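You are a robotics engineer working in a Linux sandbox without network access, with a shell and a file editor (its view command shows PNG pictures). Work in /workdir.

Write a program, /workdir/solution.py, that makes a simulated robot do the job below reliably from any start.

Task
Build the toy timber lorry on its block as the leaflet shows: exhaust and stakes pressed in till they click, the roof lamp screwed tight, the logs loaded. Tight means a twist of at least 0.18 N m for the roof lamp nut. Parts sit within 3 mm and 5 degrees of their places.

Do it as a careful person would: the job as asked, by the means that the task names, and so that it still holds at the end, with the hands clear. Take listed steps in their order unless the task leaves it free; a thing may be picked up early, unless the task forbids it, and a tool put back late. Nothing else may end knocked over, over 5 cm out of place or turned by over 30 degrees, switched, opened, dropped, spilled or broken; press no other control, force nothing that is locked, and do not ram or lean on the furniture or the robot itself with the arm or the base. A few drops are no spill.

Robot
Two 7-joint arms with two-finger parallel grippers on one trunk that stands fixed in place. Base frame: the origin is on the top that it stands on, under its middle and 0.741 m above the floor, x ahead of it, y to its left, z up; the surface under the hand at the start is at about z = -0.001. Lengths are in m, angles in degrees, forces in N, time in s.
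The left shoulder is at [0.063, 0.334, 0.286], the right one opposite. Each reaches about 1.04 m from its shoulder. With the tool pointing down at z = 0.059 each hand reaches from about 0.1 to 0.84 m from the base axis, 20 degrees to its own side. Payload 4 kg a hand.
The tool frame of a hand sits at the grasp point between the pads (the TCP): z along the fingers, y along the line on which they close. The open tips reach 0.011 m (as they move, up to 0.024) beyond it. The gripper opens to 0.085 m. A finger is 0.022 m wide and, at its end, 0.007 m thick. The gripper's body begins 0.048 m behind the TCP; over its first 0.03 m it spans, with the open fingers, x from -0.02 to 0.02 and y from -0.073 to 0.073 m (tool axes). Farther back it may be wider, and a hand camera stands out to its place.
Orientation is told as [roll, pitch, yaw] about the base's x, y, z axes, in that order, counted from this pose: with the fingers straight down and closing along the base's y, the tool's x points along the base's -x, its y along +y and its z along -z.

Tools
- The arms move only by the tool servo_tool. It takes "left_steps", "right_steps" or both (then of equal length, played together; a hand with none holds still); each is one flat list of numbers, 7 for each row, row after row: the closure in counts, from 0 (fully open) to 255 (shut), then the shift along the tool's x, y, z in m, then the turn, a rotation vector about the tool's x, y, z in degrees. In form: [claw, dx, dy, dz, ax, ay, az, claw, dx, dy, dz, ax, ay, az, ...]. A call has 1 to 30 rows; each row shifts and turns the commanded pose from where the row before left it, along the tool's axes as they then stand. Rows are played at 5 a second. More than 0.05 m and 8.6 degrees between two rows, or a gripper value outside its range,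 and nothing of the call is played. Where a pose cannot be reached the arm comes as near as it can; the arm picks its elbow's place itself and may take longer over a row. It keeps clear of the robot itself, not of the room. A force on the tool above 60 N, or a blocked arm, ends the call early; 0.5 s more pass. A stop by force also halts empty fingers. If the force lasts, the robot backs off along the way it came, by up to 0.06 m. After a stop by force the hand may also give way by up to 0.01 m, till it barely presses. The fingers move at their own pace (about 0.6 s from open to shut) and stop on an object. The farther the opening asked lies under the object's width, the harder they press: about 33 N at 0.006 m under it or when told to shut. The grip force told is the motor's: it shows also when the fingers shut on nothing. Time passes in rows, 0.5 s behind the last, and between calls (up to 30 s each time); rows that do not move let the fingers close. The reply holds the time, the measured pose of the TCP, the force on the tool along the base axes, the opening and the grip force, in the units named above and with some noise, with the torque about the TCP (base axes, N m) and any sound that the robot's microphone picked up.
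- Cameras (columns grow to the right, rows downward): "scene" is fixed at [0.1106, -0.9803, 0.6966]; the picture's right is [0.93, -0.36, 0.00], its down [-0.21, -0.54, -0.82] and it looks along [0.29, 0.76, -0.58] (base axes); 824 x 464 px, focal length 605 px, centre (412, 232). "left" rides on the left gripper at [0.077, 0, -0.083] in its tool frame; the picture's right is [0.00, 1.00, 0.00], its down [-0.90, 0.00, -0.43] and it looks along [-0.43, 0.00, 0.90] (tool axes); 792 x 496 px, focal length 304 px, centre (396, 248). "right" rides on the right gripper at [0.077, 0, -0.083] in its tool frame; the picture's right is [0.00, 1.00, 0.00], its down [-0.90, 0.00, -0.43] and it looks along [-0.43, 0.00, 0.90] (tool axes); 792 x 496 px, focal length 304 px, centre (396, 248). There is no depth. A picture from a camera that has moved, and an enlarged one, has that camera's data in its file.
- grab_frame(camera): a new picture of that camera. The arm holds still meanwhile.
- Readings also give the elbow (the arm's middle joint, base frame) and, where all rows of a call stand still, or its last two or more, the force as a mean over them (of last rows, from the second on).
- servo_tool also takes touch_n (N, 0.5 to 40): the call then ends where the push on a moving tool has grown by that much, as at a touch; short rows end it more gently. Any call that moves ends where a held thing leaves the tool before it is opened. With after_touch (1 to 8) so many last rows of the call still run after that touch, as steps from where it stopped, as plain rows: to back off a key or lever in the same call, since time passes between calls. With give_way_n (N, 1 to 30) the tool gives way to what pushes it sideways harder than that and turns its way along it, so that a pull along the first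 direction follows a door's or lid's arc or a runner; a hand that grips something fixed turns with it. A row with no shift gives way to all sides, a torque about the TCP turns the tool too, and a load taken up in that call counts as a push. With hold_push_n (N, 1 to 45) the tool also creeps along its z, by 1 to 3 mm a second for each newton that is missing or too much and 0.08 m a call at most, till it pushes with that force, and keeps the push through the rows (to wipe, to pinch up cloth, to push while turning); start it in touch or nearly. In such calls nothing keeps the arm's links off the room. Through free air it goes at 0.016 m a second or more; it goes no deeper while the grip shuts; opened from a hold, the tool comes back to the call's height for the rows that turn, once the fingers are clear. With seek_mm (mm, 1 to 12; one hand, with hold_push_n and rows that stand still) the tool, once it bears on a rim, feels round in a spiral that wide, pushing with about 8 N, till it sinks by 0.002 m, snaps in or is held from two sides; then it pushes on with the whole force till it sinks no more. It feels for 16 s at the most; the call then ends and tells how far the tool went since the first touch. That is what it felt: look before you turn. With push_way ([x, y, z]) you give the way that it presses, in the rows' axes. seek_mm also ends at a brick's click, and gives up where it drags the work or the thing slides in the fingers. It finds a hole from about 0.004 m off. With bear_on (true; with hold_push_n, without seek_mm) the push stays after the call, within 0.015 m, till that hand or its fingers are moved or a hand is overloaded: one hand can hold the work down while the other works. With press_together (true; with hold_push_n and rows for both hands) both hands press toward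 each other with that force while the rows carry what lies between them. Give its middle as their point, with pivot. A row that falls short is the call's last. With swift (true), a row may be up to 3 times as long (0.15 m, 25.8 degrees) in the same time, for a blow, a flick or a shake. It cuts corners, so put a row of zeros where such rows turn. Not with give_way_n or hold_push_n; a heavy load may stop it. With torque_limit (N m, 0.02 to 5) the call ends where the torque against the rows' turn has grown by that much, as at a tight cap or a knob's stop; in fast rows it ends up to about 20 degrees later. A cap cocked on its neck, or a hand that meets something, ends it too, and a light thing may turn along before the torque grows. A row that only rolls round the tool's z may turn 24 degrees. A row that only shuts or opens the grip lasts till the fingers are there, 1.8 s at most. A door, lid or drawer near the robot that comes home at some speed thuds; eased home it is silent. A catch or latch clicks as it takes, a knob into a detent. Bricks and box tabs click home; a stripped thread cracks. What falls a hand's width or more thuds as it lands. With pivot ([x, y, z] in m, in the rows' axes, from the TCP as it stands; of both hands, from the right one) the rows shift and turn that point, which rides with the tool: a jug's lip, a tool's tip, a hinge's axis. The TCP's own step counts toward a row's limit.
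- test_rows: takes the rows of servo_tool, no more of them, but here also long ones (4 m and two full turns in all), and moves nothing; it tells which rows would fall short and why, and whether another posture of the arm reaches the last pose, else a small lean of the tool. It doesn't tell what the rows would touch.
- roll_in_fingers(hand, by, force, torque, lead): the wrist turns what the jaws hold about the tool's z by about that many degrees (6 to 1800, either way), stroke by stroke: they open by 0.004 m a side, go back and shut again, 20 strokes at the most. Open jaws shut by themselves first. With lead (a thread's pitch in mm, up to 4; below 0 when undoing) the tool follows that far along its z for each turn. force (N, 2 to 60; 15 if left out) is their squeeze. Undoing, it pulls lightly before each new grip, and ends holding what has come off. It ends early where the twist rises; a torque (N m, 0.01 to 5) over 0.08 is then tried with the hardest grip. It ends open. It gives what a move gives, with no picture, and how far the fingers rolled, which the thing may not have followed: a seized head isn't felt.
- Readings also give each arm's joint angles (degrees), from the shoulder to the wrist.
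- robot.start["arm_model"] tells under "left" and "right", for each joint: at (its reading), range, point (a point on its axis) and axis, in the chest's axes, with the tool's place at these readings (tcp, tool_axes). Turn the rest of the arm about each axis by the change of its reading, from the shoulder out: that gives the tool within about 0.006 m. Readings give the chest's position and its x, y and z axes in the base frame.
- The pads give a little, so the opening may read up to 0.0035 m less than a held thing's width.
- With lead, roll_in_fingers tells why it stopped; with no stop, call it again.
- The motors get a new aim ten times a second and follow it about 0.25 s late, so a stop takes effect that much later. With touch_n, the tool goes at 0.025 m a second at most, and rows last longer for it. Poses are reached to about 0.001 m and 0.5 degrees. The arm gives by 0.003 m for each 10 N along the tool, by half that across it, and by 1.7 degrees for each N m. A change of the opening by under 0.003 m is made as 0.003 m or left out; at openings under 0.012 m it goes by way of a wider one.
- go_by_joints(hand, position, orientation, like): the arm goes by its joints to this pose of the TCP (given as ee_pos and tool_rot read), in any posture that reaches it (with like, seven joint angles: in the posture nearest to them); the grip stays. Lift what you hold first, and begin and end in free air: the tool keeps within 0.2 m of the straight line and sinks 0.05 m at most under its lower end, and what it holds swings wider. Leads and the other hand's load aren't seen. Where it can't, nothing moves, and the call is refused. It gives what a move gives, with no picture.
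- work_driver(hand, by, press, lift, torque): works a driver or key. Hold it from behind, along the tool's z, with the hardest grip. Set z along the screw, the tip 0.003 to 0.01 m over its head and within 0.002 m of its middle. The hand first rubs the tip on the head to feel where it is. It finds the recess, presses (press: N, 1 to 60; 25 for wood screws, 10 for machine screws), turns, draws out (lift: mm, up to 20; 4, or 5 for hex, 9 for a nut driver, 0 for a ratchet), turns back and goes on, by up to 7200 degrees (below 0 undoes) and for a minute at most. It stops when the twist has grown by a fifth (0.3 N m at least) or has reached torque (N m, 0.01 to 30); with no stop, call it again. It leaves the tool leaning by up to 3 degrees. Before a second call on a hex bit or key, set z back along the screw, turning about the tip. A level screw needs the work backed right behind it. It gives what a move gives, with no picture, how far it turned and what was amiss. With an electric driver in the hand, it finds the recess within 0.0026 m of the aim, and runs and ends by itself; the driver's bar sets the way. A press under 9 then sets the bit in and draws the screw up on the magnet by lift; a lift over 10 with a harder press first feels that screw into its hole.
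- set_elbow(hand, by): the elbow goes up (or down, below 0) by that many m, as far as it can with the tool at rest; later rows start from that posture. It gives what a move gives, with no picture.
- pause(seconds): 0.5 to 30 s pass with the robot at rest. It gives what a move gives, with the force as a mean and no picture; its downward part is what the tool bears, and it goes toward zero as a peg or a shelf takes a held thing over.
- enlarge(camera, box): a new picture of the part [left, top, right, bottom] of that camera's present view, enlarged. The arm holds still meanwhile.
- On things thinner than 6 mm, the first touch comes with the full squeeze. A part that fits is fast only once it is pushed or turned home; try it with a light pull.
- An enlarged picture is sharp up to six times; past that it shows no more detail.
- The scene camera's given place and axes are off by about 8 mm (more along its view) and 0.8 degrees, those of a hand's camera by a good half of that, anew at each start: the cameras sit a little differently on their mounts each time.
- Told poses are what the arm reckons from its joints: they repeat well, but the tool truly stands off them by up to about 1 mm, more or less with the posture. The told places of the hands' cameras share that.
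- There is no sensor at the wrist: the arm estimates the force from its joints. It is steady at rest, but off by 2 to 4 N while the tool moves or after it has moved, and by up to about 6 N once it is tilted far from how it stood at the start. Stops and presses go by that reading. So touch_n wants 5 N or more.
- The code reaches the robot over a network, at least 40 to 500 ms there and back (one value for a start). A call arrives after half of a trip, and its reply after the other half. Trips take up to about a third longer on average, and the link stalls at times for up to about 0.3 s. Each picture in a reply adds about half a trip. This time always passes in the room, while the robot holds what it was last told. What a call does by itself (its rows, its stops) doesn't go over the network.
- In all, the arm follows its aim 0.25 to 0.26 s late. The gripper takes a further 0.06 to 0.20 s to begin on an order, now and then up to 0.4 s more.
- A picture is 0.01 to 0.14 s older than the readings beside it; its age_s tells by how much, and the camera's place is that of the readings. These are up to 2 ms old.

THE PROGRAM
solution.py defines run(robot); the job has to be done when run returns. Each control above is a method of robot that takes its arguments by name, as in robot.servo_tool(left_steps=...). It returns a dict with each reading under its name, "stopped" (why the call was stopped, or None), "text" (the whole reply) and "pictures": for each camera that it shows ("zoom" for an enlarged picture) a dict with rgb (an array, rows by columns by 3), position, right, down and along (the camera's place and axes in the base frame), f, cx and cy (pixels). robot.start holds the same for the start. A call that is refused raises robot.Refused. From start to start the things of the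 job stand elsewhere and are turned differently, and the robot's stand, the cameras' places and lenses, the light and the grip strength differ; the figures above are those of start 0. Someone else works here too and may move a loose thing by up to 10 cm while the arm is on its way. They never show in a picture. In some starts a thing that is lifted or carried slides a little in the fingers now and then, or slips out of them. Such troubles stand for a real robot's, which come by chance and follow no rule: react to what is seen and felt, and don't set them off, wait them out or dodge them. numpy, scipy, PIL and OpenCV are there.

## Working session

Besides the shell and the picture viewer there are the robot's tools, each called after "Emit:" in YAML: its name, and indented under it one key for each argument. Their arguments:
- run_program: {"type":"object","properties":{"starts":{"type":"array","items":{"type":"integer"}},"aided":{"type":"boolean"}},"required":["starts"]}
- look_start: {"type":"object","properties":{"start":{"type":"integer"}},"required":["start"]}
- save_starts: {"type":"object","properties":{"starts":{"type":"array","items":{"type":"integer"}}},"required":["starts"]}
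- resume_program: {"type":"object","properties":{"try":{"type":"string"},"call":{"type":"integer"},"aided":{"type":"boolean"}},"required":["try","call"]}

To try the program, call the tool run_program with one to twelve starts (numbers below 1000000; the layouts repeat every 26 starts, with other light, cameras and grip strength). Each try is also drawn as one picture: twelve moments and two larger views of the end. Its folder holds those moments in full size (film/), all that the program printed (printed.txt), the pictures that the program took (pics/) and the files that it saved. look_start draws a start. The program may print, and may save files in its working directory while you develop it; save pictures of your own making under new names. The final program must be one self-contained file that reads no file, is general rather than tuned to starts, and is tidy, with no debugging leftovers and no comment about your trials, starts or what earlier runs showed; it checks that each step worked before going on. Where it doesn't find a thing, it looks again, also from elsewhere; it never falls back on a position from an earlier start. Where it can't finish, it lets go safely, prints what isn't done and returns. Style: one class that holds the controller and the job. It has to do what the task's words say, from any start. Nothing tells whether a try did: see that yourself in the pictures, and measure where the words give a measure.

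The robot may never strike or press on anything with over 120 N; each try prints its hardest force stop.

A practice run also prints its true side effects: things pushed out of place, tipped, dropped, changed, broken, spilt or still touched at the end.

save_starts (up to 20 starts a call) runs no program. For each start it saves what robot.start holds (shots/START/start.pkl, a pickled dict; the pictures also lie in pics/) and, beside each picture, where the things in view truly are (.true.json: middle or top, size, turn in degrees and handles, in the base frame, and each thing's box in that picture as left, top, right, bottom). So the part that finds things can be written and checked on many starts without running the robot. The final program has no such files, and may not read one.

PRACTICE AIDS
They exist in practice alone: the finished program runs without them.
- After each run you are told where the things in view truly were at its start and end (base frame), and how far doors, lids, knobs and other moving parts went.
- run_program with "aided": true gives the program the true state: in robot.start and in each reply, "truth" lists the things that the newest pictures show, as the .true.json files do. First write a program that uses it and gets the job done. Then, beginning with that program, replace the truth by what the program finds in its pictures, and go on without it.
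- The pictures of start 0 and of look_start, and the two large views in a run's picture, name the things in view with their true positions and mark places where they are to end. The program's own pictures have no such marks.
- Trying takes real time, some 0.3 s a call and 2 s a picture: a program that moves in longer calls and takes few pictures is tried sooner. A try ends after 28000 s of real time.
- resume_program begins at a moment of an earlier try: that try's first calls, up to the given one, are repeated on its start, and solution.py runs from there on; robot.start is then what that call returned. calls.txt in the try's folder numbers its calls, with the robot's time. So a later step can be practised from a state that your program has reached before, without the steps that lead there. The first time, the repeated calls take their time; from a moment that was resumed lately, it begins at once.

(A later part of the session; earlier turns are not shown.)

View /workdir/dev/m.png

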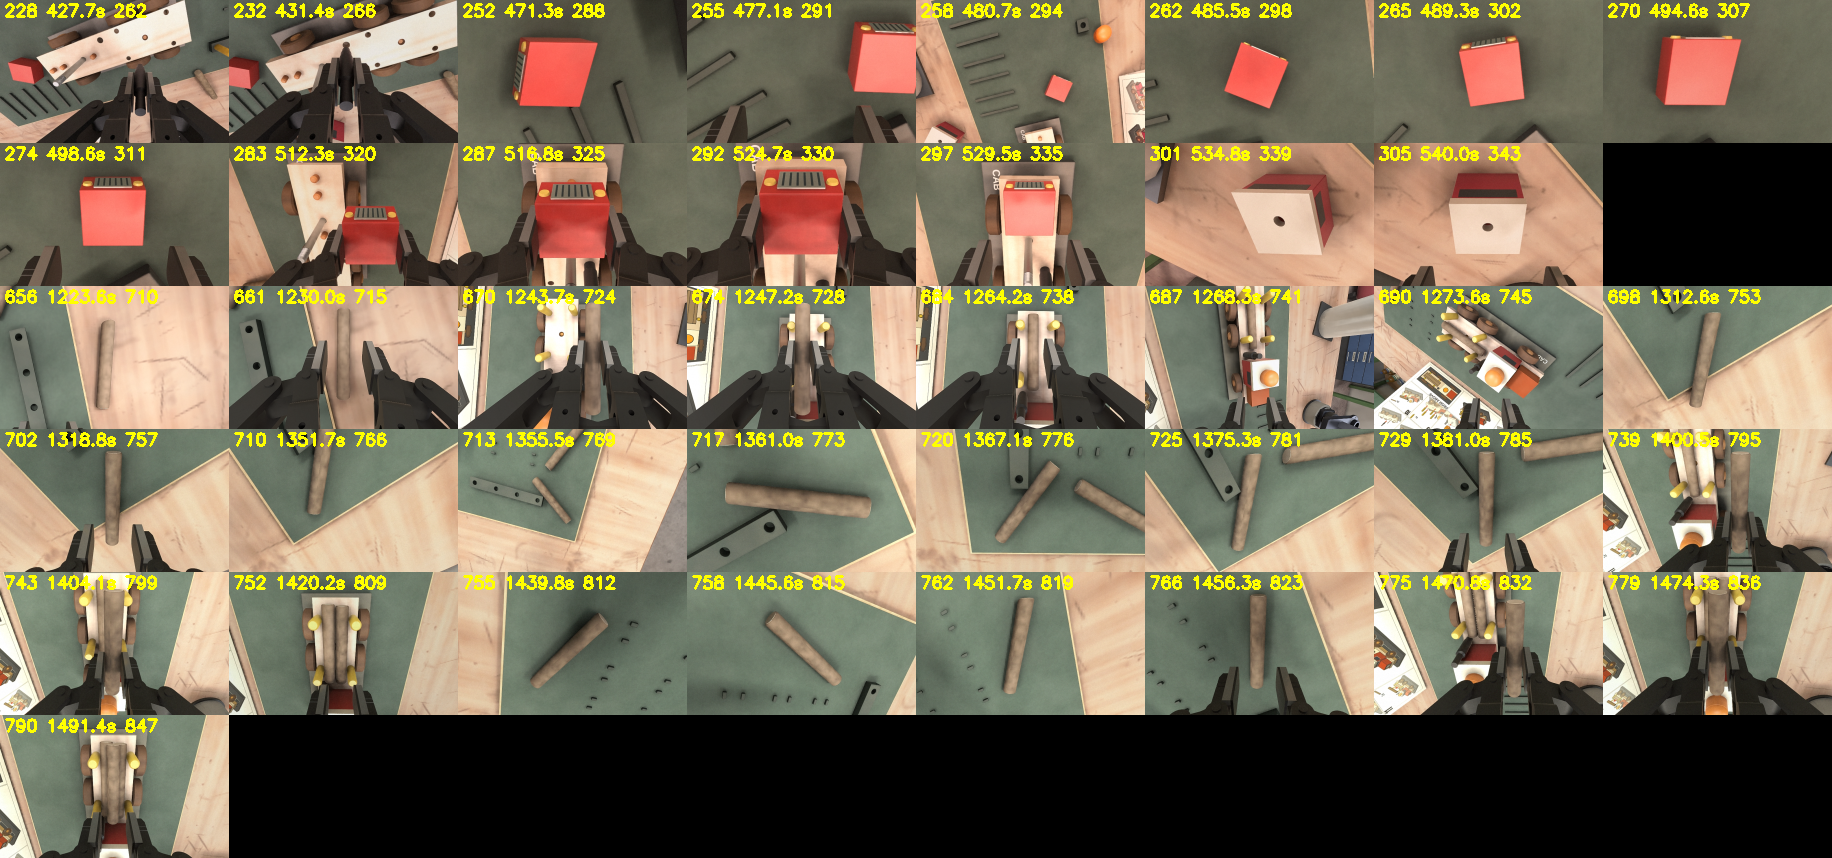

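View /workdir/dev/m2.png

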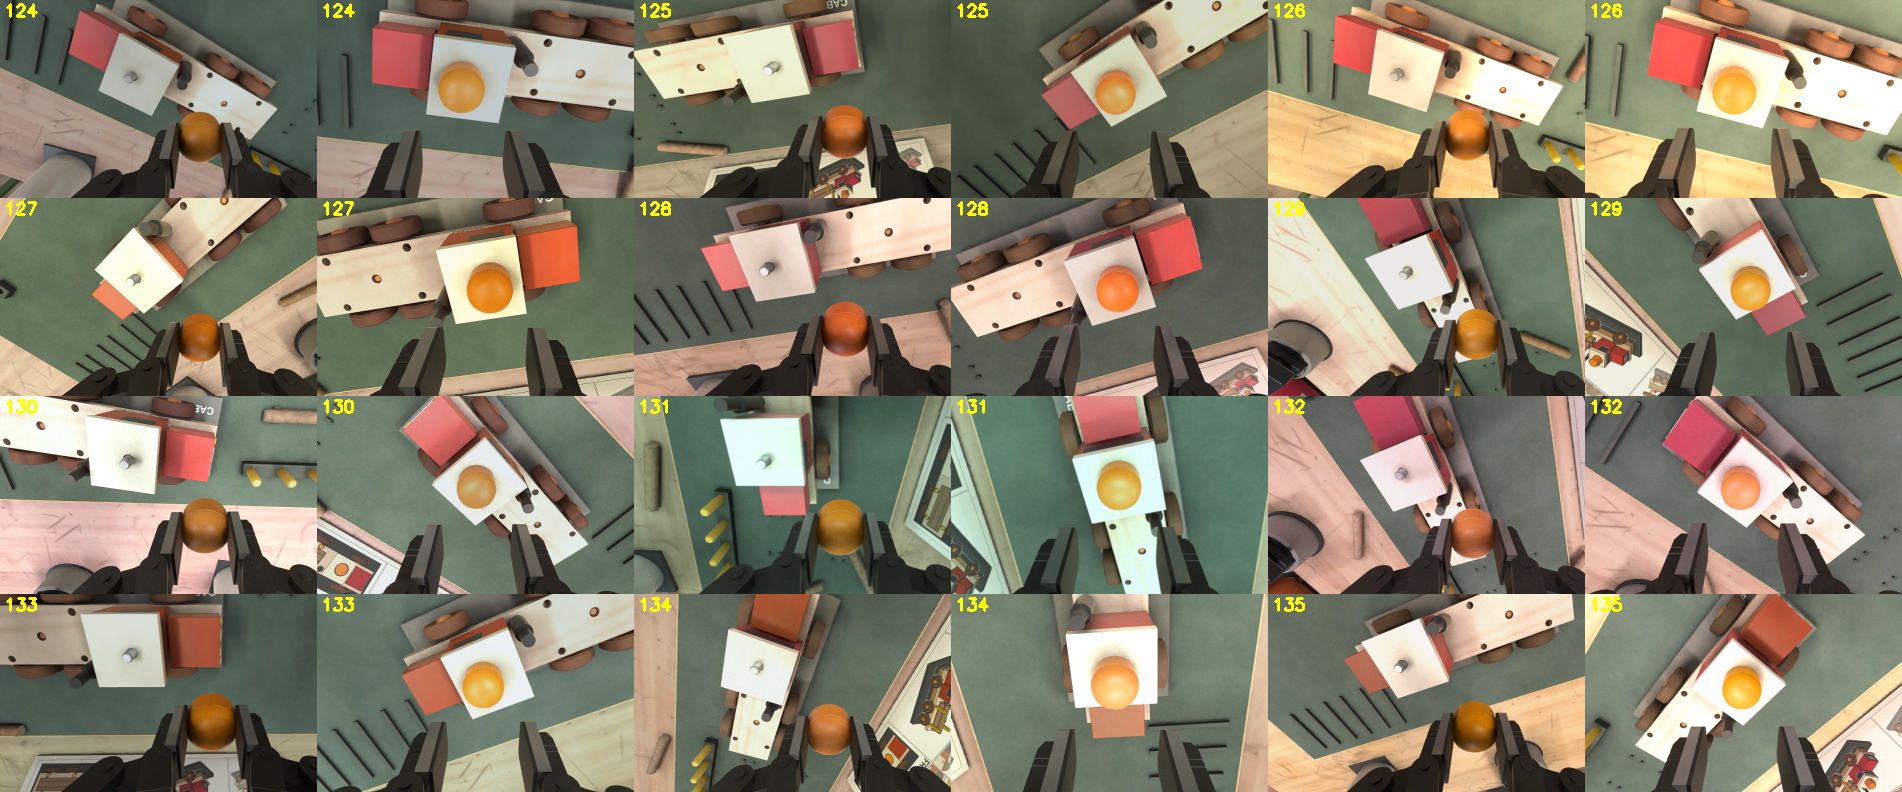

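```bash
cd /workdir && cmp solution.py runs/044_start135/solution.py && echo "solution.py is the file that was tried"
```

```text
solution.py is the file that was tried
```

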